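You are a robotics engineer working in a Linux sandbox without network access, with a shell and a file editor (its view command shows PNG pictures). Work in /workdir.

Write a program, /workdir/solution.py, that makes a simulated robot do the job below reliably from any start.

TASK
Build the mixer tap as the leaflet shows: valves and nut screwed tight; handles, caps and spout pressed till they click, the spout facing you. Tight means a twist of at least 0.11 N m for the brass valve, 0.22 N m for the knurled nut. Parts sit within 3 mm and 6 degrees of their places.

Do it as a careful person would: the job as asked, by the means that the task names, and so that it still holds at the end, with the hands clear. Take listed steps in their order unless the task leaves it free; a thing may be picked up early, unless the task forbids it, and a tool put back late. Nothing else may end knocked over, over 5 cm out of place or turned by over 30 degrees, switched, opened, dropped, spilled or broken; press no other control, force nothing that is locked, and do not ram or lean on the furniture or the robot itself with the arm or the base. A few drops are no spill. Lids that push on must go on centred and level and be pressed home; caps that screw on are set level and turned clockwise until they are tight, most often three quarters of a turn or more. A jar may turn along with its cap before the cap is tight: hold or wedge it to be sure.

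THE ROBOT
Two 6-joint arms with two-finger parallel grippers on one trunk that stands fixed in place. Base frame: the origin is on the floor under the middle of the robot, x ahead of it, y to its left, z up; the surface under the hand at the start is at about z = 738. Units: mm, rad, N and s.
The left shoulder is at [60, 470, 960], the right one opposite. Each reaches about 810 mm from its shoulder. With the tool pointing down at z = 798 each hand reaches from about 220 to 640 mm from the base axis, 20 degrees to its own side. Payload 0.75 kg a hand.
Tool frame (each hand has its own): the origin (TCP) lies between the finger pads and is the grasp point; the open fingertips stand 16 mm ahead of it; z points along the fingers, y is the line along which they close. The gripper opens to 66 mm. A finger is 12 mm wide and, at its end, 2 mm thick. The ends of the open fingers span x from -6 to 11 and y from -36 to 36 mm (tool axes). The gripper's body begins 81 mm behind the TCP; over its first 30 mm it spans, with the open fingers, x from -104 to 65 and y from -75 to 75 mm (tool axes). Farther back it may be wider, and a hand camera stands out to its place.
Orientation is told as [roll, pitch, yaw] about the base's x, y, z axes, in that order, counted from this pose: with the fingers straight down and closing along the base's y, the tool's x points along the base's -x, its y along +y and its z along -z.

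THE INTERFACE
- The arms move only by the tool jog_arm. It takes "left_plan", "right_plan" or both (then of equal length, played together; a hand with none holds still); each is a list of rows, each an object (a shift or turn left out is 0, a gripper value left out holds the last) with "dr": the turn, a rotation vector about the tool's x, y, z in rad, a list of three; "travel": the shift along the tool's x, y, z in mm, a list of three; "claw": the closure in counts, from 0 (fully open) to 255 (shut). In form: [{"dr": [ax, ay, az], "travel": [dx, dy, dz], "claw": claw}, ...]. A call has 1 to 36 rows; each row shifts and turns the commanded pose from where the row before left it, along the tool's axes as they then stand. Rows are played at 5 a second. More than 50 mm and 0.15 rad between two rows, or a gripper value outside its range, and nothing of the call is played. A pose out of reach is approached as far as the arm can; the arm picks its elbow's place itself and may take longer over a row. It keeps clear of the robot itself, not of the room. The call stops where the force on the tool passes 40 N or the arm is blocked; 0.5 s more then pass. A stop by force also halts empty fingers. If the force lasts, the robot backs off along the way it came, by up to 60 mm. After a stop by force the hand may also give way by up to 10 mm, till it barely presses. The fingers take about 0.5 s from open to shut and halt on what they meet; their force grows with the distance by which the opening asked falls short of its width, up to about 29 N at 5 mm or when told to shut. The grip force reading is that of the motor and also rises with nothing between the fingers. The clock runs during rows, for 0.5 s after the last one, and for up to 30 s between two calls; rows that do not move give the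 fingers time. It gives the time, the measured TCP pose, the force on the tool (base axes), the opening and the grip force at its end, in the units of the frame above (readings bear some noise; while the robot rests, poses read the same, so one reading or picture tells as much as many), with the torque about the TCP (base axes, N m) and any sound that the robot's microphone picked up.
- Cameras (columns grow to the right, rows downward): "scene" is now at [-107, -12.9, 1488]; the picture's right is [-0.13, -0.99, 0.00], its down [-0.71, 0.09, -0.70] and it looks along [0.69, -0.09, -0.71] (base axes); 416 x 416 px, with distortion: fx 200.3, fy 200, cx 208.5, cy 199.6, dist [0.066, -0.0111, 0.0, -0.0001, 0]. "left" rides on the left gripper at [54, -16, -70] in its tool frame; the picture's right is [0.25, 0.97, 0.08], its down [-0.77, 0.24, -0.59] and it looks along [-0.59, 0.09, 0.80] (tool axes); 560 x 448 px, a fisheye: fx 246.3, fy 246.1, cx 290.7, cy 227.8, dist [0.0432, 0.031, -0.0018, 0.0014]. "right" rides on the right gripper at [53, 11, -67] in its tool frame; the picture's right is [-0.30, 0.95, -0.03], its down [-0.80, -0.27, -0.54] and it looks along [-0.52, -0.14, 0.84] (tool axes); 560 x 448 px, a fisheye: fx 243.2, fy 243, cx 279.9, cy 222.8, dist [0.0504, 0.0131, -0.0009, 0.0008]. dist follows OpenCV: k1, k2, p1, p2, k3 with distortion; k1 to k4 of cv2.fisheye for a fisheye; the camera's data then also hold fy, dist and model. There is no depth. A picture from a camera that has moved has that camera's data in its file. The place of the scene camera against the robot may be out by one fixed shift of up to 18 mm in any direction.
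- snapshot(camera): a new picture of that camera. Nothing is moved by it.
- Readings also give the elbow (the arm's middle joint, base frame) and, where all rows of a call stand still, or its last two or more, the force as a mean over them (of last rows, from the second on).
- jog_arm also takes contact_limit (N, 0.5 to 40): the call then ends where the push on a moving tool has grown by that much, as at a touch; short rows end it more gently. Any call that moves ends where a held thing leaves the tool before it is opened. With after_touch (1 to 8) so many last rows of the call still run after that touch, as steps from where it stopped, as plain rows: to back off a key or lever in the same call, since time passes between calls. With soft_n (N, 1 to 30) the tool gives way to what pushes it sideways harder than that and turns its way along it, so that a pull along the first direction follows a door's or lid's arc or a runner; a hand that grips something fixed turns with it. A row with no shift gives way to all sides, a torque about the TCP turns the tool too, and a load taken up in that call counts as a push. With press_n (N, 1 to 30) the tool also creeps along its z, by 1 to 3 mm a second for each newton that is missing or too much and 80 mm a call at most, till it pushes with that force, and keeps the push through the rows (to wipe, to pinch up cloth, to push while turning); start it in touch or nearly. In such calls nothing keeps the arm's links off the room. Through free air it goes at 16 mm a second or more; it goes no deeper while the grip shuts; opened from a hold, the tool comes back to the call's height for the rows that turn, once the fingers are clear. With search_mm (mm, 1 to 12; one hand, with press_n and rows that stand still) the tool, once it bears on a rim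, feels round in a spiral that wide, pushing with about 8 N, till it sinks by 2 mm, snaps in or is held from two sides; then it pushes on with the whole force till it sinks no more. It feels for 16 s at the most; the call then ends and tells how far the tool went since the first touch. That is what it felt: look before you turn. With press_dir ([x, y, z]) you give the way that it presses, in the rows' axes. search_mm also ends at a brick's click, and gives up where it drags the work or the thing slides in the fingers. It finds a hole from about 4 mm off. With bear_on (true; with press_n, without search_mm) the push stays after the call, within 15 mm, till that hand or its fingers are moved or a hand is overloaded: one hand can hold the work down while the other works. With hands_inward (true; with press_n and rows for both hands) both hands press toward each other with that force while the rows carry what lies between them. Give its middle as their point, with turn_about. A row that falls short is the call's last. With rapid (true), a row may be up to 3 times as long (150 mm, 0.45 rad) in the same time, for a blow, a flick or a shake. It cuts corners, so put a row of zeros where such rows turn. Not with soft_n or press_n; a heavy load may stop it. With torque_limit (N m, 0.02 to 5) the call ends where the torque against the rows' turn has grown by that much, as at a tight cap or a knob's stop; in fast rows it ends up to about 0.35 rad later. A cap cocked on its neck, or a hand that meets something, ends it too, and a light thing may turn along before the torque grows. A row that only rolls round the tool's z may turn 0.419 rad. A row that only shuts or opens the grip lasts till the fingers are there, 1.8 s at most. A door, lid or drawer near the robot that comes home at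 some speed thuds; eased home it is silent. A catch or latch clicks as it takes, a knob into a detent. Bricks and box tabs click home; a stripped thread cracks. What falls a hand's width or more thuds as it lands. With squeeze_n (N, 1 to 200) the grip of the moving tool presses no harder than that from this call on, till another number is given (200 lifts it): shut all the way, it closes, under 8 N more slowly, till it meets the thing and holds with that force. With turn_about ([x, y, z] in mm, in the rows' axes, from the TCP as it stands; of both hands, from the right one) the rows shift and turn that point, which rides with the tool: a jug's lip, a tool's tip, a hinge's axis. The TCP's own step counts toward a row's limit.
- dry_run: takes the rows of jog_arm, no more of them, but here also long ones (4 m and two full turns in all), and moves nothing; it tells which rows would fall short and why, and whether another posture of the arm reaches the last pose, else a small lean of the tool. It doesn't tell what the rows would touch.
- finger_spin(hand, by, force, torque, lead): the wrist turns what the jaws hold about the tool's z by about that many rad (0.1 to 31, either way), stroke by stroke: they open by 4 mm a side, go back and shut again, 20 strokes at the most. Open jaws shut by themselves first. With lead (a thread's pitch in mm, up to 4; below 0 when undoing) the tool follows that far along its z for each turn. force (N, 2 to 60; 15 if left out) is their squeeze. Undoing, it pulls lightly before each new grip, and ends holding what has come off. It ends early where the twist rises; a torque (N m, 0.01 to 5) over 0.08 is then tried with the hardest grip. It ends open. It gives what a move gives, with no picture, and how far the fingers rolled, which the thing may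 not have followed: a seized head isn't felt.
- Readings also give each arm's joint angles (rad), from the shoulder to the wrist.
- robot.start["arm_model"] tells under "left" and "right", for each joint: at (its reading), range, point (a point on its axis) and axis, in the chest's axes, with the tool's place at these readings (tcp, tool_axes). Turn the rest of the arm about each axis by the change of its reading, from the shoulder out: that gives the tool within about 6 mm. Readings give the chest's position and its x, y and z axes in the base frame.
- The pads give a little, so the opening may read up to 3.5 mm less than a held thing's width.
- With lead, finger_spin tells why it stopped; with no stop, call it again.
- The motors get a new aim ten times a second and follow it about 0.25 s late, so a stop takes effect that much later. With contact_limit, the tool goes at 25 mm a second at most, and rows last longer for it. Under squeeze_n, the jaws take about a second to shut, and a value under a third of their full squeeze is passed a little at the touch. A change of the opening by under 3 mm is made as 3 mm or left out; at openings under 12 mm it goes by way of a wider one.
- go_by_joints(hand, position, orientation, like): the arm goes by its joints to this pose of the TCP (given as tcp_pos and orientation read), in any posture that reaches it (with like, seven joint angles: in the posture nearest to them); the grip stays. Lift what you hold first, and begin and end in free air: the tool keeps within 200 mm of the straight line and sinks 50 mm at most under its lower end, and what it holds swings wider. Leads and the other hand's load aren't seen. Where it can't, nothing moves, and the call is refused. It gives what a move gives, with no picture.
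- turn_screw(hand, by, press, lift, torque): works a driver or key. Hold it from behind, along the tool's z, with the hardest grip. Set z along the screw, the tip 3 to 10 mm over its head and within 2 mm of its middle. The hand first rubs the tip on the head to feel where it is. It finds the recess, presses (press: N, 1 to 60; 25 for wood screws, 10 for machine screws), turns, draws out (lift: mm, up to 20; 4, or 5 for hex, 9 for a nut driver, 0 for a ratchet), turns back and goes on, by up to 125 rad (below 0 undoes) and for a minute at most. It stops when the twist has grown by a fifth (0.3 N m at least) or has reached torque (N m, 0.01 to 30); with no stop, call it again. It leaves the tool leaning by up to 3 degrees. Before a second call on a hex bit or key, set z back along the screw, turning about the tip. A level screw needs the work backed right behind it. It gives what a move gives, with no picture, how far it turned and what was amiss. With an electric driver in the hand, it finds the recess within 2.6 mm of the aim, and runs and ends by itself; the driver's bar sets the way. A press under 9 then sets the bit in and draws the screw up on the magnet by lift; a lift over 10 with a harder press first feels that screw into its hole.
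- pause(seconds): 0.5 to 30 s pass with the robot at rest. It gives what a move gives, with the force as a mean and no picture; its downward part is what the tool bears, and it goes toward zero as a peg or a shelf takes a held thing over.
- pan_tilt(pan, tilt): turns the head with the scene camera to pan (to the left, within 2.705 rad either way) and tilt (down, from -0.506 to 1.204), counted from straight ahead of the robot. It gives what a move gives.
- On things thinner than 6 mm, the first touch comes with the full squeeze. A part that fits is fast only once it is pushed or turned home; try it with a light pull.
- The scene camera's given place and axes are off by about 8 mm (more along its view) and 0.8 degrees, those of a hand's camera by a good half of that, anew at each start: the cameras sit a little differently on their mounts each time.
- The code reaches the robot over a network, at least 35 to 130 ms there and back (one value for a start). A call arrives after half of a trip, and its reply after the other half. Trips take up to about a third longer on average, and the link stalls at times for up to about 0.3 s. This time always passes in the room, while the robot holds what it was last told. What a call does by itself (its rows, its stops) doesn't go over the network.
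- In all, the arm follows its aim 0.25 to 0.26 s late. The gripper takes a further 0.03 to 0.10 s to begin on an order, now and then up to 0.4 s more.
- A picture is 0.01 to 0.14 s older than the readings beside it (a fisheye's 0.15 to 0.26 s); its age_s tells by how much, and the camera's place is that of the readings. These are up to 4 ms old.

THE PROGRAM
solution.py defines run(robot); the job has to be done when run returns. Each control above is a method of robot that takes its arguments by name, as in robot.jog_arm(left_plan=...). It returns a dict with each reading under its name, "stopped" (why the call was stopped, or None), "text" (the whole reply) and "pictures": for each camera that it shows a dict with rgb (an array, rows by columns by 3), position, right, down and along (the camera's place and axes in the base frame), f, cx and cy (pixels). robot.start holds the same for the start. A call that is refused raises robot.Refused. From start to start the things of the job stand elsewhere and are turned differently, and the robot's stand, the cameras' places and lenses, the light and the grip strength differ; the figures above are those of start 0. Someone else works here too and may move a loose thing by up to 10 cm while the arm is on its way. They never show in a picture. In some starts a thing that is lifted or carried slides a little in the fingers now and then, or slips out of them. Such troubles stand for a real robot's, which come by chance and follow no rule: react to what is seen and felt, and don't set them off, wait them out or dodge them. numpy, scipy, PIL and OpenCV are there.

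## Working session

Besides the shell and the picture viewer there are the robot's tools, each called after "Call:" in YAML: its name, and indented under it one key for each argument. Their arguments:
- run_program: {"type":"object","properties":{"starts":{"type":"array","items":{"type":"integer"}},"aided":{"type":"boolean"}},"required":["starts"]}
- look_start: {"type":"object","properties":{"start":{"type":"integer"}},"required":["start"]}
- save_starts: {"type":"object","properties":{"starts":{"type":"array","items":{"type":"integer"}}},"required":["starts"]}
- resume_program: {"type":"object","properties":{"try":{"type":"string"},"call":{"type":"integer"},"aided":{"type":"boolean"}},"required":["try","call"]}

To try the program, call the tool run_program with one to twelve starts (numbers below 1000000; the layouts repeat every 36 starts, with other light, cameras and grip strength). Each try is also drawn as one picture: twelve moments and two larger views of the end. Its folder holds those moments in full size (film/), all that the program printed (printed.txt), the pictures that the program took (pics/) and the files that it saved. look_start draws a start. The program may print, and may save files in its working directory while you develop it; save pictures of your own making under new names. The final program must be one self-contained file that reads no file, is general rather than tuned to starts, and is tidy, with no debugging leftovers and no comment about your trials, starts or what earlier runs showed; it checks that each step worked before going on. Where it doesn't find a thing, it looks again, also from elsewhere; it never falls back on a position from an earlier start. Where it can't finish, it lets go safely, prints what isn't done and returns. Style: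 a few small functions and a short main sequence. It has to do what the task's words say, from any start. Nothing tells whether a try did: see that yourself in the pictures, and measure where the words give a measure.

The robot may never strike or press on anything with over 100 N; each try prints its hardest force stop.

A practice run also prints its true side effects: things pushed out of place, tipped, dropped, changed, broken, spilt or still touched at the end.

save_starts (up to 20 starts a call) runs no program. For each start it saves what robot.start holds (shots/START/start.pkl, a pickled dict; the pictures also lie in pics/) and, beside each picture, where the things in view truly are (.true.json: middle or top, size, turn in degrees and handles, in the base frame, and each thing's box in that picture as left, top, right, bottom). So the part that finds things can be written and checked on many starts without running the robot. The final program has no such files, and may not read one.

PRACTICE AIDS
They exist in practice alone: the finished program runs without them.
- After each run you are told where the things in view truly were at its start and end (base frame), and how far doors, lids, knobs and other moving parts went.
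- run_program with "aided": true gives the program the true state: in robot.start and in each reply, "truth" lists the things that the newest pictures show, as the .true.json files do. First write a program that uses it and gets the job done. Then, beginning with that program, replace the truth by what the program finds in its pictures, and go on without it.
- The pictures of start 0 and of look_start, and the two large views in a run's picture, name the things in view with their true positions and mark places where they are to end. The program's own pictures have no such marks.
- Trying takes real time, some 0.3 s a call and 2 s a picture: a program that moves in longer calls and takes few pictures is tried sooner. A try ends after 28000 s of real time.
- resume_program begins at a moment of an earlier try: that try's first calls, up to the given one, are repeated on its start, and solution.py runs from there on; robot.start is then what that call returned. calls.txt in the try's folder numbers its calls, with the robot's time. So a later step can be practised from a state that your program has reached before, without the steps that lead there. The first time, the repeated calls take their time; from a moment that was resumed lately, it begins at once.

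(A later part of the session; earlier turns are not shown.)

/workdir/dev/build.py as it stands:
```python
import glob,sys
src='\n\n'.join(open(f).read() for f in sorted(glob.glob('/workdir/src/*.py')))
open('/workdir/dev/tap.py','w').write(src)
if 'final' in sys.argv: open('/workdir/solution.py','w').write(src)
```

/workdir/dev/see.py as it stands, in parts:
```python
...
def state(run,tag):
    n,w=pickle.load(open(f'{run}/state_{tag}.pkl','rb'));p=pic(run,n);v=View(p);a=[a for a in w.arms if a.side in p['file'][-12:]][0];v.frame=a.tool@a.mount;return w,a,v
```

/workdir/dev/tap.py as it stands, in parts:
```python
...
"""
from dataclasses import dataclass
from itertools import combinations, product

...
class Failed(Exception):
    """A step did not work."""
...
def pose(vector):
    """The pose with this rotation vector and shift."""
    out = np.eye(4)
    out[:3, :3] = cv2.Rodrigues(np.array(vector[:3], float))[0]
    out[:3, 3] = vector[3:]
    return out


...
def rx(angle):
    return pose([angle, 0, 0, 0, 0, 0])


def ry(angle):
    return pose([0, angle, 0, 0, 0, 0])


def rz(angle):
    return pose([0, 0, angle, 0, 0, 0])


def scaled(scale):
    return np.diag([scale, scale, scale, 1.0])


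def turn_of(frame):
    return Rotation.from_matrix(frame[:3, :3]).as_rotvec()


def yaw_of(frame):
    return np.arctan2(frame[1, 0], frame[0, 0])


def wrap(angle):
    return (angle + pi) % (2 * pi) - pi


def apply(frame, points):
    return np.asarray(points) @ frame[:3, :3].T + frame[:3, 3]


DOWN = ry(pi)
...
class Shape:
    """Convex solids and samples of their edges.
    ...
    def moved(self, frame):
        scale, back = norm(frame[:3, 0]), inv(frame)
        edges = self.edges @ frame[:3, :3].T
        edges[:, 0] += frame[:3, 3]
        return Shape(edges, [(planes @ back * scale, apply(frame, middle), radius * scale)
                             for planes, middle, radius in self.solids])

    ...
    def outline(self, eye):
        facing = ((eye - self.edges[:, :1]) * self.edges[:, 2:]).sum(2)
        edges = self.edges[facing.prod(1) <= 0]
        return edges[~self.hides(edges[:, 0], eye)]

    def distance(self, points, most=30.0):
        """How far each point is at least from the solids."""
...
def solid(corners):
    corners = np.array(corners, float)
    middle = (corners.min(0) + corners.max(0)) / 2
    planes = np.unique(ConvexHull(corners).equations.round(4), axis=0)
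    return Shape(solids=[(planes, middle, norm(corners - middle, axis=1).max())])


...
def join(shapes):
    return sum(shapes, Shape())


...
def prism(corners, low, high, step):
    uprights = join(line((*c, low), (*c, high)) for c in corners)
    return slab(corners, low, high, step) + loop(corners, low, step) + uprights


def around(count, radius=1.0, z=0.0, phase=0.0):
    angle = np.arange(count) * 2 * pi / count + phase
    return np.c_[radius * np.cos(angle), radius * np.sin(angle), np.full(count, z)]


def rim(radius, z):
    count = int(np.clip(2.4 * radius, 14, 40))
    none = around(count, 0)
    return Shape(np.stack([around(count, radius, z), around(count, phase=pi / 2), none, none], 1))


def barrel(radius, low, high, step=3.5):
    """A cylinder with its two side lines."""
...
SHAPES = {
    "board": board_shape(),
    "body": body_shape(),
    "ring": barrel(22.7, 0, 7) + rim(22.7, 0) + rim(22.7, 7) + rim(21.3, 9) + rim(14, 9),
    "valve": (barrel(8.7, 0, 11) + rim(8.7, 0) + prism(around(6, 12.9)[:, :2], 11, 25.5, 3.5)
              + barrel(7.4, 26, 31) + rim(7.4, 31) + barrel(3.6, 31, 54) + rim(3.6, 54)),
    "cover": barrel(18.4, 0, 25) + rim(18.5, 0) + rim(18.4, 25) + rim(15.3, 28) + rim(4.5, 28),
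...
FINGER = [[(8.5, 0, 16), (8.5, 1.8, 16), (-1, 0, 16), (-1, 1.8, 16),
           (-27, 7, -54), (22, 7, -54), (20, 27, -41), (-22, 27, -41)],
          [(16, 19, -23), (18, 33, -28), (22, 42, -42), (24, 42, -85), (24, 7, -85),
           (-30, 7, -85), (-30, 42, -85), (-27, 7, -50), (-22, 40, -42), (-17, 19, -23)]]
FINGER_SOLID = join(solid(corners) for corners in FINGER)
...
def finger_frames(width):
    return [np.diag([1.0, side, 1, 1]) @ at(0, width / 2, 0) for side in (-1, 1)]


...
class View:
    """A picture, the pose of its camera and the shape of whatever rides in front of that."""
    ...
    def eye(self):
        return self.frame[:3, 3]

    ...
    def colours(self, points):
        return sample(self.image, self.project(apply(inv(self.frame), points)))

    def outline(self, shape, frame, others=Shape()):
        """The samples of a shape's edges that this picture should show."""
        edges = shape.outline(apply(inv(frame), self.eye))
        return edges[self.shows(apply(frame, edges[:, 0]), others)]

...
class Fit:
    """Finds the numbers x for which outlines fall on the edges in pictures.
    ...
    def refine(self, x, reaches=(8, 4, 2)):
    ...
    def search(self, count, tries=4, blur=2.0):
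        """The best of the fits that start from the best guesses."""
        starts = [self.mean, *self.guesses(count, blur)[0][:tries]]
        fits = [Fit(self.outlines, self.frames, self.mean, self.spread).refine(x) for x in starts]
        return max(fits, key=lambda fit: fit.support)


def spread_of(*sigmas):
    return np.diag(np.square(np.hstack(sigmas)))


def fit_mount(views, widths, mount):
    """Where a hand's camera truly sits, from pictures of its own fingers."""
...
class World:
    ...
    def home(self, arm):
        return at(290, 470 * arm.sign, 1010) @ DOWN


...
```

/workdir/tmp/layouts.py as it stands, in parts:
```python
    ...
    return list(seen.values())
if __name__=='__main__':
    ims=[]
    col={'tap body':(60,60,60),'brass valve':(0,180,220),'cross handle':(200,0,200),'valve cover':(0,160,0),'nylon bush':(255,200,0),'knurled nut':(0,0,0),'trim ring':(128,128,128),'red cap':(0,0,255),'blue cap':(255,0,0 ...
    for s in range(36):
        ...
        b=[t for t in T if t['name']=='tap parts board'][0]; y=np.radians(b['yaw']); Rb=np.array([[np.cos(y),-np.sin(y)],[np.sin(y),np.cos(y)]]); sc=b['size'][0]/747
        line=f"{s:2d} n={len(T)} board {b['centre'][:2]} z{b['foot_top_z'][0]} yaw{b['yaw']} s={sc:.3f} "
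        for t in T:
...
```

View /workdir/tmp/m.png

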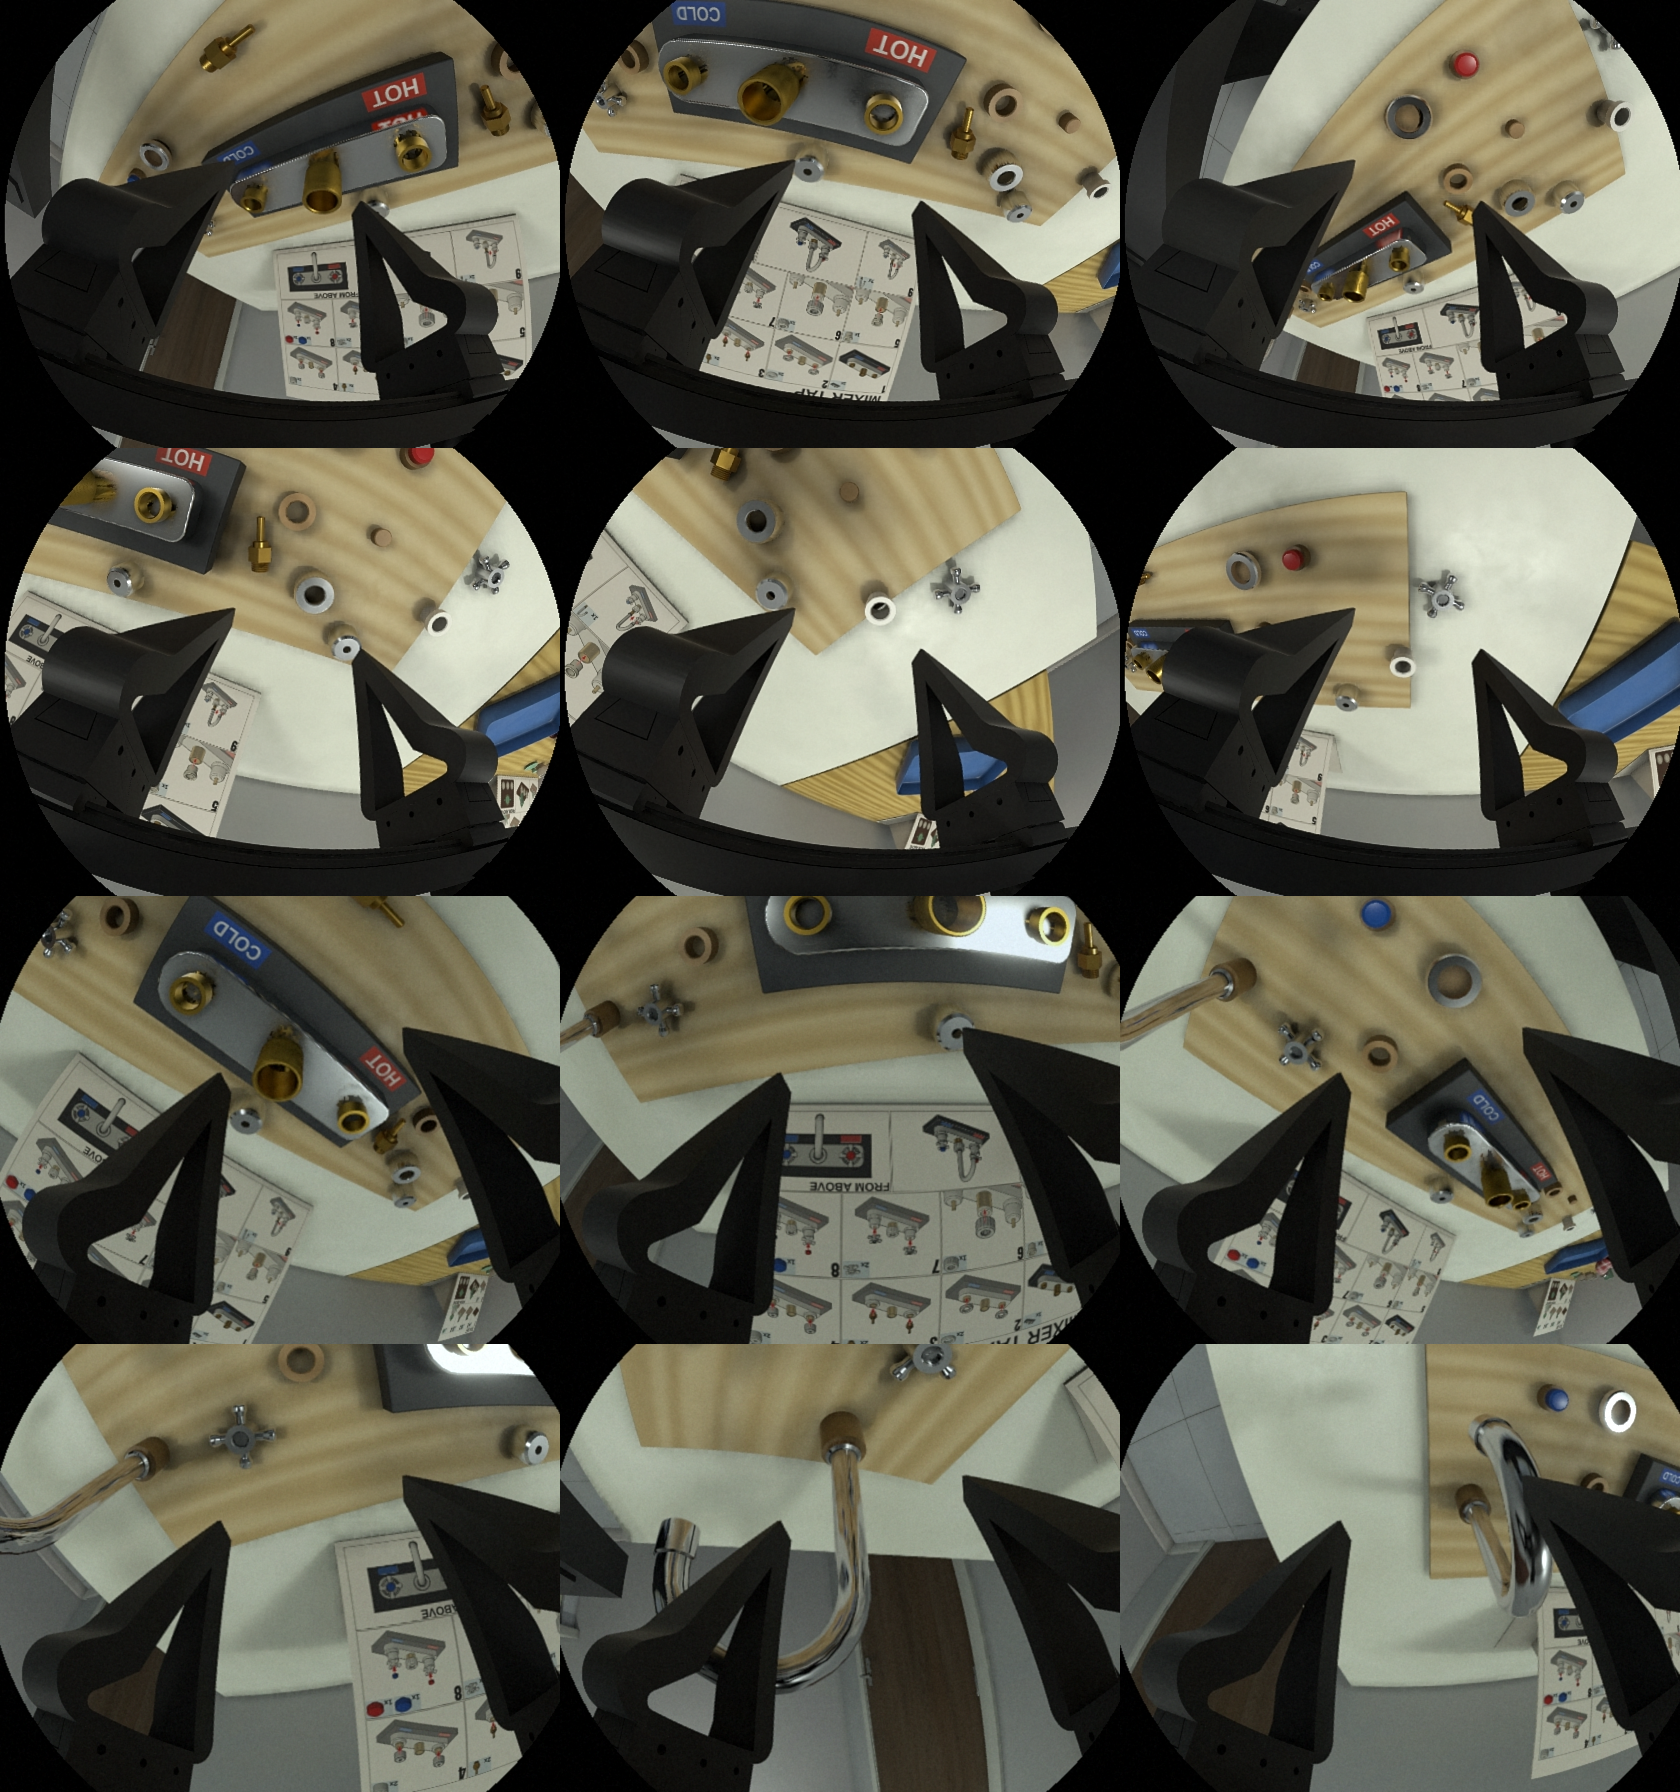

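```bash
cd /workdir && python - <<'EOF'
p='src/b_shapes.py';s=open(p).read()
s=s.replace('''    "valve": (barrel(8.7, 0, 11) + rim(8.7, 0) + prism(around(6, 12.9)[:, :2], 11, 25.5, 3.5)
              + barrel(7.4, 26, 31) + rim(7.4, 31) + barrel(3.6, 31, 54) + rim(3.6, 54)),''','''    "valve": (barrel(8.9, 0, 11) + rim(8.7, 0) + prism(around(6, 12.7)[:, :2], 11, 25.5, 3.5)
              + barrel(7.9, 26, 31) + rim(7.9, 31) + barrel(3.9, 31, 54) + rim(3.7, 54)),''')
open(p,'w').write(s)
EOF
cat > src/d_arm.py <<'EOF'
# ---------------------------------------------------------------- arms

UPPER_ARM, FOREARM, WRIST = (59.55, 0, 300), 300, 199.7
JOINT_RANGE = np.array([(-2.5, 2.5), (-0.9, 1.17), (0.42, 2.7), (-2.2, 2.2), (0.3, 2.12), (-3, 3)])
JOINT_STIFFNESS = 170e3
WIDEST = 66
REST = {"travel": [0, 0, 0]}


def lattice(xs, ys, zs):
    return np.array(list(product(xs, ys, zs)), float)


GRIPPER_POINTS = np.vstack([lattice(np.linspace(-104, 65, 9), np.linspace(-75, 75, 9), (-111, -81)),
                            lattice((40, 55, 70), np.linspace(-32, 32, 5), (-58,)),
                            lattice((-60, 0, 60), (-50, 0, 50), (-150, -200, -240))])
FINGER_POINTS = np.unique(np.vstack([np.linspace(a, b, 7) for a, b in combinations(FINGER[0], 2)]
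                                    + [FINGER[1]]).round(), axis=0)


def hand_points(width):
    return np.vstack([GRIPPER_POINTS] + [apply(f, FINGER_POINTS) for f in finger_frames(width)])


class Arm:
    """One arm. Its true joint angles are the readings plus a bias that the pictures reveal.

    The joints stick, so each is aimed ahead of its goal by the friction in the way it is to move.
    """

    def __init__(self, robot, side):
        self.robot, self.side = robot, side
        self.sign = 1 if side == "left" else -1
        self.shoulder = np.array([60.0, 470 * self.sign, 960])
        self.home = at(270, 470 * self.sign, 1020) @ DOWN
        self.bias, self.trim = np.zeros(6), np.zeros((2, 6))
        self.read(robot.start)
        self.aim = self.angles
        self.mount = inv(self.tool) @ View(robot.start["pictures"][side]).frame
        self.held, self.hold = None, np.eye(4)

    @property
    def joints(self):
        return self.angles + self.bias

    @property
    def tool(self):
        return self.forward(self.joints)

    def forward(self, q):
        return (pose([0, 0, q[0], *self.shoulder]) @ ry(q[1]) @ pose([0, q[2], 0, *UPPER_ARM])
                @ pose([0, 0, q[3], 0, 0, FOREARM]) @ ry(q[4]) @ pose([0, 0, q[5], 0, 0, WRIST]))

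    def inverse(self, tool):
        """The joint angles for a pose, or for a stack of poses."""
        x, y, z = np.moveaxis(tool[..., :3, 3] - WRIST * tool[..., :3, 2] - self.shoulder, -1, 0)
        upper, kink = norm(UPPER_ARM), np.arctan2(UPPER_ARM[0], UPPER_ARM[2])
        bend = np.arccos(np.clip((x * x + y * y + z * z - upper ** 2 - FOREARM ** 2)
                                 / (2 * upper * FOREARM), -1, 1))
        swing = np.arctan2(y, x)
        lean = (np.arctan2(np.hypot(x, y), z)
                - np.arctan2(FOREARM * np.sin(bend), upper + FOREARM * np.cos(bend)))
        ahead, left, up, _ = np.moveaxis(tool, (-2, -1), (0, 1))
        level = (ahead + 1j * left) * np.exp(-1j * swing)
        steep = (up + 1j * level.real) * np.exp(-1j * (lean + bend))
        return np.stack([swing, lean - kink, bend + kink, np.arctan2(level[2].imag, steep[2].imag),
                         np.arccos(steep[2].real.clip(-1, 1)),
                         np.arctan2(steep[1].real, -steep[0].real)], -1)

    def reaches(self, tool):
        q = self.inverse(tool)
        inside = (q - self.bias > JOINT_RANGE[:, 0]) & (q - self.bias < JOINT_RANGE[:, 1])
        return (inside & (np.abs(q) < 3.06)).all(-1)

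    def read(self, reply):
        turn = Rotation.from_euler("xyz", reply[f"{self.side}_orientation"]).as_rotvec()
        self.angles = self.inverse(pose([*turn, *reply[f"{self.side}_tcp_pos"]]) @ DOWN)
        self.posture = list(reply[f"{self.side}_joint angles"])
        self.width = reply[f"{self.side}_width"]
        self.force = np.array(reply[f"{self.side}_contact_force"])
        self.twist = reply[f"{self.side}_wrist_torque"][2]
        self.stopped, self.text = reply.get("stopped"), reply["text"]

    def anchor(self):
        """Command the present pose outright, so that the aim is known. Needs free air."""
        self.aim = self.angles + self.friction(self.angles)[0]
        aim = self.forward(self.aim) @ DOWN
        angles = Rotation.from_matrix(aim[:3, :3]).as_euler("xyz")
        self.read(self.robot.go_by_joints(hand=self.side, position=list(aim[:3, 3]),
                                          orientation=list(angles), like=self.posture))

    def jog(self, rows, **options):
        for first in range(0, len(rows), 36):
            plan = {f"{self.side}_plan": rows[first:first + 36]}
            self.read(self.robot.jog_arm(**plan, **options))
            if self.stopped:
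                self.aim = self.angles
                return

    def rows_to(self, aim):
        start, end = self.forward(self.aim), self.forward(aim)
        turn, way = turn_of(inv(start) @ end), (inv(start) @ end)[:3, 3]
        count = 1 + int(max(norm(turn) / 0.145, norm(way) / 48))
        self.aim = aim
        return [{"dr": list(turn / count),
                 "travel": list(apply(pose([*(-turn * i / count), 0, 0, 0]), way / count))}
                for i in range(count)]

    def friction(self, q):
        """Middle and half width of the band within which the aim does not move a joint."""
        reach = norm(self.forward(q)[:2, 3] - self.shoulder[:2])
        return self.trim + np.array([(0, 2 - 0.054 * reach, -4, 0, 0, 0),
                                     (3, 8 + 0.019 * reach, 7, 2, 3.5, 2)]) / 1000

    def give(self, q, push):
        """How far the aim must lie beyond these angles for the tool to push down that hard."""
        height = np.array([self.forward(q + d)[2, 3] for d in 1e-4 * np.eye(7, 6, -1)])
        return push * (height[0] - height[1:]) / 1e-4 / JOINT_STIFFNESS

    def follow(self, path, push=None):
        """Go through these joint angles, one to a row. With no push given, learn from the miss."""
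        last, rows = self.joints, []
        middle, band = self.friction(last)
        lead = ((self.aim - self.angles - middle) / band).clip(-1, 1)
        for q in path:
            middle, band = self.friction(q)
            lead, last = (lead + (q - last) / 0.001).clip(-1, 1), q
            rows += self.rows_to(q - self.bias + middle + lead * band + self.give(q, push or 0))
        self.jog(rows + [REST] * 2)
        if push is None:
            if self.stopped:
                raise Failed("the arm met something")
            miss = (last - self.joints).clip(-0.008, 0.008) * (np.abs(lead) > 0.9)
            self.trim += 0.3 * miss, np.maximum(0.15 * miss * lead, 0.001 - band)

    def straight(self, start, end, step):
        turn, way = turn_of(inv(start) @ end), end[:3, 3] - start[:3, 3]
        count = 1 + int(max(norm(way), 300 * norm(turn)) / step)
        return [self.inverse(at(*way * u) @ start @ pose([*turn * u, 0, 0, 0]))
                for u in np.arange(1, count + 1) / count]

    def move(self, goal, step=8, push=None):
        self.follow(self.straight(self.tool, goal, step), push)

    def run_in(self, start, goal, push=None):
        """Go to start, and from there to the goal with each joint moving steadily one way."""
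        first, last = self.inverse(start), self.inverse(goal)
        before = first - np.copysign(0.004, last - first + 1e-4)
        self.follow(self.straight(self.tool, start, 8) + [before, before, first]
                    + self.straight(start, goal, 3), push)

    def settle(self, start, goal, within):
        """Repeat a run-in until it ends that near the goal."""
        for _ in range(4):
            self.run_in(start, goal)
            miss = apply(goal, (0, 0, 20)) - apply(self.tool, (0, 0, 20))
            if norm(miss * (1, 1, 0.5)) < within:
                return

    def roll(self, angle, step, **options):
        count = 1 + int(abs(angle) / step)
        self.aim = self.aim + (0, 0, 0, 0, 0, angle)
        self.jog([{"dr": [0, 0, angle / count]}] * count, **options)

    def relax(self):
        self.jog(self.rows_to(self.angles + self.friction(self.angles)[0]))

    def open(self, width=WIDEST):
        self.jog([{"claw": int(np.clip((WIDEST - width) / WIDEST * 255, 0, 255))}, REST])

    def shut(self):
        self.open(0)

    def view(self):
        return View(self.robot.snapshot(camera=self.side)["pictures"][self.side])
EOF
cat > src/e_world.py <<'EOF'
# ---------------------------------------------------------------- the work place

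BOARD, SCALE, BODY = slice(12, 16), 16, slice(17, 20)
TABLE = solid(lattice((-900, 900), (-500, 500), (-60, -12)))
LEAFLET = solid([(x, y, z) for x in (-350, 350)
                 for y, z in ((185, -12), (265, 260), (450, 260), (450, -12))])
SPOUT_SPACE = solid(lattice((-22, 22), (-115, 18), (30, 195)))


@dataclass(eq=False)
class Part:
    """seat is its pose on the body, once it is there; fast tells that it is screwed or pressed home."""
    kind: str
    frame: np.ndarray
    red: bool = False
    seat: np.ndarray = None
    fast: bool = False


def flat(x, y, z, yaw, scale=1.0):
    return pose([0, 0, yaw, x, y, z]) @ scaled(scale)


def find_flat(view, kind, places, sigmas):
    """The best fit of a level thing near any of these (x, y, z, yaw, scale)."""
    def fit_at(place):
        return Fit([(view, view.outline(SHAPES[kind], flat(*place)))],
                   lambda x: [inv(view.frame) @ flat(*x)], place, spread_of(sigmas))
    guesses = [pair for place in places for pair in list(zip(*fit_at(place).guesses(5000, 1.4)))[:3]]
    guesses.sort(key=lambda pair: -pair[1])
    return max((fit_at(x).refine(x, (5, 3, 2)) for x, _ in guesses[:16]), key=lambda fit: fit.support)


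class World:
    """What is known: a Kalman filter over both arms' biases, board, scale and body, and the parts."""

    def __init__(self, robot):
        self.robot = robot
        self.arms = [Arm(robot, "left"), Arm(robot, "right")]
        self.state = np.zeros(20)
        self.spread = np.zeros((20, 20))
        self.parts = []

    @property
    def scale(self):
        return self.state[SCALE]

    @property
    def board(self):
        return flat(*self.state[BOARD])

    @property
    def body(self):
        x, y, yaw = self.state[BODY]
        return flat(x, y, self.board[2, 3], yaw)

    def at(self, x, y, z):
        """A shift by nominal lengths."""
        return at(x * self.scale, y * self.scale, z * self.scale)

    def shape(self, kind, frame):
        return SHAPES[kind].moved(frame @ scaled(self.scale))

    def standing(self, *but):
        """The parts that no hand holds, but for the named ones."""
        return [part for part in self.parts if part not in (*but, *(arm.held for arm in self.arms))]

    def solids(self, *but):
        """All that stands on the table, but for the named things."""
        things = [(kind, getattr(self, kind)) for kind in ("board", "body") if kind not in but]
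        things += [(part.kind, part.frame) for part in self.standing(*but)]
        return Shape(solids=[piece for thing in things for piece in self.shape(*thing).solids])

    def obstacles(self, *but):
        spouts = [SPOUT_SPACE.moved(part.frame) for part in self.standing(*but) if part.kind == "spout"]
        return join([self.solids(*but), (TABLE + LEAFLET).moved(self.board), *spouts])

    def overview(self):
        """Start afresh: find the board and the body roughly, with the head's camera."""
        view = View(self.robot.snapshot(camera="scene")["pictures"]["scene"])
        places = [(x, y, 750, -pi / 2, 0.96) for x in (380, 480, 580) for y in range(-240, 241, 120)]
        board = find_flat(view, "board", places, (40, 50, 3, 0.1, 0.025))
        x, y, z, _, scale = board.x
        body = find_flat(view, "body", [(x, y, z, i * pi / 12, scale) for i in range(24)],
                         (60, 90, 0.1, 0.1, 0.001))
        hot, cold = view.colours(apply(flat(*body.x), [(-80, -42, 24), (80, -42, 24)])) @ (1, 0, -1)
        self.state[12:] = *board.x, *body.x[:2], body.x[3] + pi * (cold > hot)
        bias = [0.018, 0.008, 0.008, 0.045, 0.035, 0.055]
        self.spread = spread_of(bias, bias, 20, 18, 8, 0.02, 0.025, 20, 18, 0.03)
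        self.spread[[12, 13, 17, 18], [17, 18, 12, 13]] = 380, 310, 380, 310
        return min(board.support, body.support) > 0.5

    def shifted(self, body):
        """Take note that the body was pushed to about there; the board may have given too."""
        self.state[BODY] = *body[:2, 3], yaw_of(body)
        self.spread[12:, 12:] += spread_of(3, 3, 0, 0.007, 0, 5, 5, 0.04)

    def locate(self, arm, view, wide):
        """Work out where a hand's picture was taken, and learn from it. False if it can't."""
        own = slice(0, 6) if arm is self.arms[0] else slice(6, 12)

        def place(bias):
            tool = arm.forward(arm.angles + bias)
            view.frame = tool @ arm.mount
            view.cover = join(FINGER_SOLID.moved(tool @ frame @ at(dx, dy, 0))
                              for frame in finger_frames(arm.width) for dx, dy in ((1, 1), (-1, -1)))
            if arm.held:
                view.cover += self.shape(arm.held.kind, tool @ arm.hold @ at(0, 0, -1) @ scaled(1.08))

        def frames(x):
            camera = inv(arm.forward(arm.angles + x[own] + x[20:]) @ arm.mount)
            return [camera @ flat(*x[12:17]), camera @ flat(x[17], x[18], x[14], x[19], x[SCALE])]

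        place(self.state[own])
        outlines = [(view, view.outline(SHAPES[kind], frame @ scaled(self.scale), self.solids(kind)))
                    for kind, frame in (("board", self.board), ("body", self.body))]
        spread = spread_of(np.zeros(12), 0.5, 0.5, 0, 0.001, 0, 1.5, 1.5, 0.01, [0.003] * 3, [0.005] * 3)
        spread[:20, :20] += self.spread
        fit = Fit(outlines, frames, np.r_[self.state, np.zeros(6)], spread)
        fit = fit.search(20000, 6) if wide else fit.search(500, 1)
        view.fit = fit
        if fit.support < 0.4 or any(len(found) > 80 and found.mean() < 0.28 for found in fit.found):
            return False
        before = inv(self.board)
        self.state, self.spread = fit.x[:20], fit.covariance[:20, :20]
        arm.bias = fit.x[own] + fit.x[20:]
        place(arm.bias)
        for part in self.parts:
            if part.seat is not None:
                part.frame = self.body @ part.seat
            elif (before @ part.frame)[2, 3] > -6:
                part.frame = self.board @ before @ part.frame
        return True

    def look(self, arm, wide=False):
        view = arm.view()
        view.located = self.locate(arm, view, wide) or (not wide and self.locate(arm, view, True))
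        return view

    def load_points(self, arm):
        """Points on the hand and on what it holds, in the tool frame."""
        points = hand_points(arm.width)
        if arm.held:
            edges = self.shape(arm.held.kind, arm.hold).edges
            points = np.vstack([points, edges[::len(edges) // 200 * 2 + 1, 0]])
        return points

    def route(self, arm, goal):
        """Joint angles that lead up, across and down to the goal without touching anything."""
        obstacles, points, start = self.obstacles(), self.load_points(arm), arm.tool
        limits = (JOINT_RANGE + arm.bias[:, None]).T

        def gap(q):
            return obstacles.distance(apply(arm.forward(q), points)).min()

        near = [min(17, gap(q) - 1) for q in (arm.joints, arm.inverse(goal))]
        for rise in (0, 15, 40, 70, 110, 160, 220)[int(min(near) < 10):]:
            top = max(start[2, 3], goal[2, 3]) + rise
            over = [at(0, 0, (top - tool[2, 3]) * (rise > 0)) @ tool for tool in (start, goal)]
            up = np.clip(arm.straight(start, over[0], 25), *limits)
            down = np.clip([arm.inverse(over[1])] + arm.straight(over[1], goal, 20), *limits)
            count = 1 + int(max(np.abs(down[0] - up[-1]).max() / 0.11, norm((over[1] - over[0])[:3, 3]) / 32))
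            across = np.linspace(up[-1], down[0], 2 * count + 1)
            legs = ((across, 17 if rise else min(near)), (up, min(near[0], 6)), (down, min(near[1], 6)))
            if all(gap(q) > least for leg, least in legs for q in leg):
                return [*up, *across[2:-1:2], *down] if rise else list(across[2::2])
        return None

    def travel(self, arm, goal):
        """Bring an arm to the goal, after sending the other one out of its way."""
        for other in self.arms:
            if other is not arm and goal is not arm.home and norm((other.tool - other.home)[:3, 3]) > 60:
                self.travel(other, other.home)
        path = self.route(arm, goal)
        if path is None:
            raise Failed("no free way for the arm")
        arm.follow(path)
EOF
cat > src/f_finding.py <<'EOF'
# ---------------------------------------------------------------- finding the parts

@dataclass
class Kind:
    """What the hands need to know of one kind of part.

    grips: pairs of a height at which it can be held and its width there. sides: its symmetry.
    entry, rest, level: the height of its foot over the board where it first meets the tap,
    where it comes to rest by itself, and where it is home.
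    """
    count: int
    height: float
    grips: tuple
    sides: int
    entry: float
    rest: float
    level: float
    twist: float = 0
    press_width: float = None
    clicks: bool = False


KINDS = {
    "ring": Kind(2, 9, ((6.5, 45.4), (2.5, 45.4)), 24, 61, 50.4, 50.4),
    "valve": Kind(2, 54, ((18.5, 25.4),), 6, 61, 57.4, 51.2, twist=0.25),
    "cover": Kind(2, 28, ((17, 37),), 24, 81, 59.5, 59.5),
    "bush": Kind(1, 28, ((24, 32), (9, 24.8)), 24, 84.6, 76.6, 64.5, press_width=24),
    "nut": Kind(1, 24.5, ((13, 42.6),), 24, 92.5, 77.6, 73, twist=0.42),
    "handle": Kind(2, 25, ((20, 24), (8, 24)), 4, 105, 89.5, 88.5, press_width=17, clicks=True),
    "cap": Kind(2, 15, ((11, 20.6), (7, 20.6)), 24, 113.5, 109.8, 108.8, press_width=5, clicks=True),
    "spout": Kind(1, 187, ((120, 19), (70, 19)), 1, 98, 69.5, 68.5, clicks=True),
}


def fit_part(world, kind, frame, pivot, views, sigmas, others=Shape()):
    """A fit of a part's turn about the pivot and of its shift, and the pose for its result."""
    size, about = scaled(world.scale), inv(at(*pivot)) @ frame
    cameras = [inv(view.frame) for view in views]

    def placed(x):
        return at(*pivot) @ pose(x) @ about

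    outlines = [(view, view.outline(SHAPES[kind], frame @ size, others)) for view in views]
    return Fit(outlines, lambda x: cameras @ (placed(x) @ size), np.zeros(6), spread_of(sigmas)), placed


def middle_of(world, part):
    return apply(part.frame, (0, 0, KINDS[part.kind].height * world.scale / 2))


def refit(world, part, views, sigmas):
    """Bring a part's pose up to date; tells how well it matches."""
    for share in (1, 0.3):
        fit, placed = fit_part(world, part.kind, part.frame, middle_of(world, part), views,
                               np.multiply(sigmas, share), world.solids(part))
        fit = fit.search(3000, 3, 1.5)
        part.frame = placed(fit.x)
    return fit.support


def refit_hold(world, arm, view):
    """See how the held part sits in the fingers; tells how well it matches."""
    own = View(view.lens)
    own.frame = arm.mount
    own.cover = join(FINGER_SOLID.moved(frame @ at(dx, 0, 0.5))
                     for frame in finger_frames(arm.width) for dx in (-1, 1))
    fit, placed = fit_part(world, arm.held.kind, arm.hold, PINCH, [own], (0.015, 0.06, 0.03, 2, 0.5, 1.5))
    fit = fit.search(3000, 3)
    arm.hold = placed(fit.x)
    return fit.support


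def calibrate(world, arm):
    """Bring an arm home, and find its camera's true seat."""
    arm.anchor()
    arm.move(arm.home, 35)
    views, widths = [], []
    for width in (20, 50, WIDEST):
        arm.open(width)
        views.append(arm.view())
        widths.append(arm.width)
    arm.mount, support = fit_mount(views, widths, arm.mount)
    return support


def viewpoint(world, arm, target, distance, yaw):
    """A free pose from which the hand's camera sees the target, turned by about this yaw."""
    obstacles, points = world.obstacles(), world.load_points(arm)
    ahead = np.arctan2(*(target - arm.shoulder)[1::-1])
    choices = product((0, 30, 60, 100, 150), (0, 0.25, 0.5, 0.75), np.arange(-4, 5) * 0.4)
    for more, lean, turn in sorted(choices, key=lambda c: c[0] / 60 + 2 * c[1] + abs(c[2])):
        tool = (at(*target) @ rz(ahead) @ ry(-lean) @ rz(yaw + turn - ahead) @ DOWN
                @ at(distance / 8 - 35, 0, -distance - more))
        if arm.reaches(tool) and obstacles.distance(apply(tool, points)).min() > 25 and world.route(arm, tool):
            return tool
    return None


def survey(world, yaw=0):
    """Pictures of the whole board from both hands."""
    views = []
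    for arm in world.arms:
        for x, y in ((90, 0), (30, -130), (200, -130), (380, -130), (420, 0), (250, 0), (360, 120),
                     (190, 120), (30, 120)):
            tool = viewpoint(world, arm, apply(world.board, (-arm.sign * x, y, 0)), 150, -arm.sign * yaw)
            if tool is not None:
                world.travel(arm, tool)
                views.append(world.look(arm, wide=True))
    return [view for view in views if view.located]
EOF
cat > src/g_handling.py <<'EOF'
# ---------------------------------------------------------------- picking and placing

PINCH = (1, 0, 11)


@dataclass
class Carry:
    """A way to bring a part to a frame; grip is the tool's pose in the part's frame."""
    cost: float
    part: Part
    arm: Arm
    grip: np.ndarray
    width: float
    frame: np.ndarray


def pinching(frame, turn=0, lean=0):
    """The tool's pose with its fingertips on both sides of the frame's origin."""
    return frame @ rz(turn) @ ry(lean) @ DOWN @ inv(at(*PINCH))


def grips_of(world, part):
    """The (grip, width, cost) in which a part can be held, but for its symmetry."""
    turns = {"handle": [pi / 4], "spout": np.radians(np.arange(0, 360, 10))}.get(part.kind, [0])
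    shape, found = world.shape(part.kind, np.eye(4)), []
    for rank, (height, width) in enumerate(KINDS[part.kind].grips):
        points = hand_points(width * world.scale)
        margin = np.where(np.arange(len(points)) < len(GRIPPER_POINTS), 5, -1)
        for turn, lean in product(turns, np.radians(np.arange(-170, 181, 10))):
            grip = pinching(world.at(0, 0, height), turn, lean)
            if (shape.distance(apply(grip, points), 6) > margin).all():
                found.append((grip, width * world.scale, 4 * rank))
    return found


def strain(arm, tools):
    """How awkward each pose is for an arm; infinite where it is out of reach."""
    _, _, elbow, forearm, wrist, roll = np.moveaxis(arm.inverse(tools), -1, 0)
    steep = -tools[..., 2, 2]
    cost = (12 * (1 - steep) + 0.1 * roll ** 2 + 0.2 * forearm ** 2 + 8 * (0.95 - elbow).clip(0)
            + 6 * (0.55 - wrist).clip(0) + 10 * (np.abs(roll - arm.bias[5]) - 2.8).clip(0))
    return np.where((steep > 0.45) & arm.reaches(tools) & arm.reaches(at(0, 0, 35) @ tools), cost, np.inf)


def crowding(tool, width, obstacles):
    """How tight the room is for the hand at this opening; infinite where there is none."""
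    points = hand_points(width)
    placed, margin = apply(tool, points), (-points[:, 2] / 14).clip(0, 6)
    if (obstacles.distance(placed, 12) - margin).min() < 0:
        return np.inf
    return max(0, 5 - (obstacles.distance(placed + (0, 0, 5), 12) - margin).min()) ** 2 / 4


def easiest(arm, frame, sides, grip, width, obstacles):
    """The least cost of a grip among a part's symmetric poses, and the turn to that pose."""
    turns = np.array([rz(2 * pi * i / sides) for i in range(sides)])
    tools = frame @ turns @ grip
    strains, best = strain(arm, tools), (np.inf, None)
    for i in np.argsort(strains):
        if strains[i] < best[0] - 0.2:
            cost = strains[i] + crowding(tools[i], width + 10, obstacles)
            best = (cost, turns[i]) if cost < best[0] else best
    return best


def pickups(world, part, frame, grips):
    """The carries that can begin with the part lying at this frame."""
    obstacles, found = world.obstacles(part), []
    for arm, (grip, width, extra) in product(world.arms, grips):
        cost, turn = easiest(arm, frame, KINDS[part.kind].sides, grip, width, obstacles)
        if cost < np.inf:
            found.append(Carry(cost + extra, part, arm, turn @ grip, width, frame))
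    return found


def beginnings(world, part):
    """The carries that can begin now."""
    held = [Carry(0, part, arm, inv(arm.hold), arm.width, None) for arm in world.arms if arm.held is part]
    return held or pickups(world, part, part.frame, grips_of(world, part))


def best_carry(world, part, starts, frames):
    """The cheapest of these carries that can end at one of the frames."""
    obstacles, best = world.obstacles(part), Carry(np.inf, part, None, None, 0, None)
    for start, frame in product(sorted(starts, key=lambda carry: carry.cost), frames):
        if start.cost < best.cost:
            cost, turn = easiest(start.arm, at(0, 0, 1) @ frame, KINDS[part.kind].sides, start.grip,
                                 start.width, obstacles)
            if start.cost + 1.5 * cost < best.cost:
                best = replace(start, cost=start.cost + 1.5 * cost, frame=frame @ turn)
    return best


def lying(world, kind):
    """A part's pose when it lies on its side, with its middle over the origin."""
    tilt, lift = {"bush": (1.41, 14.5), "valve": (pi / 2, 11)}.get(kind, (pi / 2, KINDS[kind].grips[0][1] / 2))
    return world.at(0, 0, lift) @ rx(tilt) @ world.at(0, 0, -KINDS[kind].height / 2)


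def free_spots(world, part, keep_out):
    """Places on the board with room round them, the roomiest first."""
    points = apply(world.board @ scaled(world.scale), lattice(range(-340, 341, 10), range(-115, 116, 10), [0]))
    around_them = Shape(solids=world.obstacles(part).solids[1:]) + keep_out
    room = around_them.distance(points + (0, 0, 7) + (0, 0, 0), 70)
    return points, room


def approach(world, arm, part, grip, width):
    """Bring the open fingers round a part, looking again on the way."""
    obstacles = world.obstacles(part)
    openings = [opening for opening in (WIDEST, width + 20, width + 10) if opening <= WIDEST]
    arm.open(min(openings, key=lambda opening: round(min(99, crowding(part.frame @ grip, opening, obstacles)))))
    world.travel(arm, part.frame @ grip @ at(0, 0, -80 if part.kind == "spout" else -50))
    turn = 0.001 if KINDS[part.kind].sides == 24 and abs(part.frame[2, 2]) > 0.8 else 0.1
    for share in (1, 0.4):
        if refit(world, part, [world.look(arm)], np.multiply((0.02, 0.02, turn, 5, 5, 0.5), share)) < 0.38:
            world.parts.remove(part)
            raise Failed(f"the {part.kind} is not where it was")
        arm.settle(part.frame @ grip @ at(0, 0, -35), part.frame @ grip @ at(0, 0, -22), 3 * share)
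    arm.move(part.frame @ grip, 4)
    if norm((arm.tool - part.frame @ grip)[:3, 3]) > 1.5:
        arm.settle(part.frame @ grip @ at(0, 0, -15), part.frame @ grip, 1.2)


def pick(world, carry):
    arm, part = carry.arm, carry.part
    if arm.held is part:
        return
    approach(world, arm, part, carry.grip, carry.width)
    arm.shut()
    if not -4.5 < arm.width - carry.width < 1.5:
        world.parts.remove(part)
        raise Failed(f"the fingers missed the {part.kind}")
    aside = apply(inv(arm.tool) @ part.frame @ carry.grip, PINCH)[1]
    arm.held, arm.hold, part.seat = part, at(0, -aside, 0) @ inv(arm.tool) @ part.frame, None
    arm.move(at(0, 0, 40) @ arm.tool, 6)


def watch(world, arm):
    """Look at the held part and at the tap."""
    view, part = world.look(arm), arm.held
    if arm.width < 3 or refit_hold(world, arm, view) < 0.3:
        raise Failed(f"the {part.kind} has slipped")
    if not view.located:
        raise Failed("the tap is not where it was")


def lower(arm, goal, start, end):
    """Let the held part down gently along goal(height); tells the height at which it stops."""
    def height():
        return apply(arm.tool, arm.hold[:3, 3])[2] - apply(goal(0), arm.hold[:3, 3])[2]

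    arm.run_in(goal(start + 14), goal(start - 2), push=0)
    stalls = 0
    while stalls < 2 and height() > end - 2.5:
        before = height()
        arm.move(goal(before - (6 if before > end + 8 and not stalls else 2.5)), 2, push=1 + 2 * stalls)
        stalls = stalls + 1 if height() > before - 0.8 else 0
    return height()


def release(world, arm):
    part, arm.held = arm.held, None
    part.frame = arm.tool @ arm.hold
    arm.relax()
    arm.open(arm.width + 12)
    arm.move(arm.tool @ at(0, 0, -80 if part.kind == "spout" else -40))


def put_down(world, carry):
    arm = carry.arm

    def goal(height):
        return at(0, 0, height) @ carry.frame @ inv(arm.hold)

    pick(world, carry)
    world.travel(arm, goal(35))
    refit_hold(world, arm, world.look(arm))
    lower(arm, goal, 3, 0)
    release(world, arm)
    carry.part.frame = carry.frame
EOF
python - <<'EOF'
p='/workdir/src/g_handling.py';s=open(p).read()
a=s.index('def free_spots');b=s.index('def approach')
s=s[:a]+'''def free_spots(world, part, keep_out):
    """Places on the board with room round them, the roomiest first."""
    points = apply(world.board @ scaled(world.scale), lattice(range(-340, 301, 10), range(-115, 116, 10), [7]))
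    room = (Shape(solids=world.solids(part).solids[1:]) + keep_out).distance(points, 70)
    spots = []
    while room.max() > 36 and len(spots) < 14:
        spots.append(points[room.argmax()])
        room[norm(points - spots[-1], axis=1) < 60] = 0
    return [at(*spot) @ world.at(0, 0, -7) for spot in spots]


def best_relay(world, part, seats, keep_out=Shape()):
    """The carry to a free spot from which the part is easiest to bring to one of the seats."""
    upright = [] if part.kind == "valve" else [np.eye(4)]
    sideways = [rz(i * pi / 4) @ lying(world, part.kind) for i in range(8)]
    rests = upright if upright and part.frame[2, 2] > 0.7 else upright + sideways
    starts, grips, best = beginnings(world, part), grips_of(world, part), (np.inf, None)
    for spot, rest in product(free_spots(world, part, keep_out), rests):
        first = best_carry(world, part, starts, [spot @ rest])
        if first.cost < best[0]:
            again = pickups(world, part, first.frame, grips)
            stranded = 100 - 30 * rest[2, 2] + abs(spot[1, 3]) / 5 if again else np.inf
            cost = first.cost + min(stranded, best_carry(world, part, again, seats).cost)
            best = (cost, first) if cost < best[0] else best
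    if best[1] is None:
        raise Failed(f"the {part.kind} can't be taken where it lies")
    return best[1]


'''+s[b:]
open(p,'w').write(s)
p='/workdir/src/a_geometry.py';s=open(p).read();s=s.replace('import dataclass\n','import dataclass, replace\n');open(p,'w').write(s)
EOF
cat > src/h_body.py <<'EOF'
# ---------------------------------------------------------------- turning the body to the front

PIVOT, SWING_STEP = 135, 0.1


def plan_walk(world):
    """Swings (end, angle) that bring the body within reach and to face the robot; parts in their way.

    The body is too heavy to lift, so one end at a time is swung round the other. Places and
    directions on the table are complex numbers here.
    """
    def place(point):
        return complex(*point[:2])

    def circles(solids):
        return np.array([place(middle) for _, middle, _ in solids]), np.array([r for _, _, r in solids])

    def gaps(middle, way, centres, radii):
        off = (centres - middle[..., None]) / way[..., None]
        return np.hypot((abs(off.real) - 130 * scale).clip(0), (abs(off.imag) - 55 * scale).clip(0)) - radii

    def overhang(middle, way):
        way = way / board_way
        return abs(((middle - board) / board_way).imag) + scale * (130 * abs(way.imag) + 55 * abs(way.real) - 150)

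    def reach(middle, way, alongs):
        return np.array([abs((middle + way * along)[..., None] - shoulders).min(-1) for along in alongs])

    def flaw(middle, way):
        return ((reach(middle, way, (-80, 0, 80)).max(0) - 555).clip(0) / 5
                + 18 * (abs(np.angle(way * 1j)) - 0.06).clip(0) + (overhang(middle, way) - 15).clip(0) / 5)

    scale, board, board_way = world.scale, place(world.board[:, 3]), place(world.board[:, 0])
    shoulders = np.array([place(arm.shoulder) for arm in world.arms])
    loose = [part for part in world.standing() if part.seat is None]
    parts = circles([(None, middle_of(world, part), 28 if part.kind in ("handle", "valve") else 22) for part in loose])
    pegs = circles(world.shape("board", world.board).solids[1:])
    middle, way = np.array([place(world.body[:, 3])]), np.array([place(world.body[:, 0])])
    room, most = np.minimum(8, gaps(middle, way, *pegs) - 0.5), max(60, overhang(middle, way)[0] + 15)
    near = np.minimum(4, gaps(middle, way, *parts) - 0.5)
    hits, swings, seen = np.zeros((1, len(loose)), bool), np.zeros((1, 0, 2)), []
    best = flaw(middle, way)[0], swings[0], hits[0]
    while len(middle) and swings.shape[1] + 1 < best[0]:
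        grown = []
        for end, sense in product((-1, 1), repeat=2):
            angles = sense * SWING_STEP * np.arange(1, 10)
            ways = way[:, None] * np.exp(1j * angles)
            middles = middle[:, None] + end * PIVOT * (ways - way[:, None])
            free = ((gaps(middles, ways, *pegs) > room).all(2) & (overhang(middles, ways) < most)
                    & (reach(middles, ways, end * np.array([-30, 80, 210])).min(0) < 575)
                    & (reach(middle, way, end * np.array([-30, 80, 210])).min(0) < 590)[:, None])
            i, k = np.nonzero(np.logical_and.accumulate(free, 1))
            struck = np.logical_or.accumulate(gaps(middles, ways, *parts) < near, 1)
            grown.append((middles[i, k], ways[i, k], hits[i] | struck[i, k],
                          np.concatenate([swings[i], np.c_[0 * k + end, angles[k]][:, None]], 1)))
        middle, way, hits, swings = map(np.concatenate, zip(*grown))
        cost = swings.shape[1] + 2.5 * hits.sum(1) + 0.3 * abs(swings[..., 1]).sum(1)
        cell = np.c_[middle.real / 10, middle.imag / 10, np.angle(way) / SWING_STEP, hits.sum(1)].round()
        order = np.argsort(cost)
        cells, first = np.unique(cell[order] @ (1e7, 1e4, 1e2, 1), return_index=True)
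        keep = order[first[~np.isin(cells, seen)]]
        seen = np.r_[seen, cells]
        middle, way, hits, swings = middle[keep], way[keep], hits[keep], swings[keep]
        best = min(best, *zip(cost[keep] + flaw(middle, way), swings, hits), best, key=lambda plan: plan[0])
    return best[1], [part for part, hit in zip(loose, best[2]) if hit]


def swung(body, end, angle):
    return body @ at(-end * PIVOT, 0, 0) @ rz(angle) @ at(end * PIVOT, 0, 0)


def swing(world, end, angle):
    """Take the body by one end and swing that round the other."""
    others, options = world.obstacles("body", *(p for p in world.parts if p.seat is not None)), []
    for arm, flip, lean, share in product(world.arms, (0, pi), np.radians(np.arange(-50, 51, 10)), (1, 0.5)):
        grip = pinching(world.at(80 * end, 0, 36), flip, lean)
        tools = np.array([swung(world.body, end, a) @ grip for a in np.linspace(0, angle * share, 4)])
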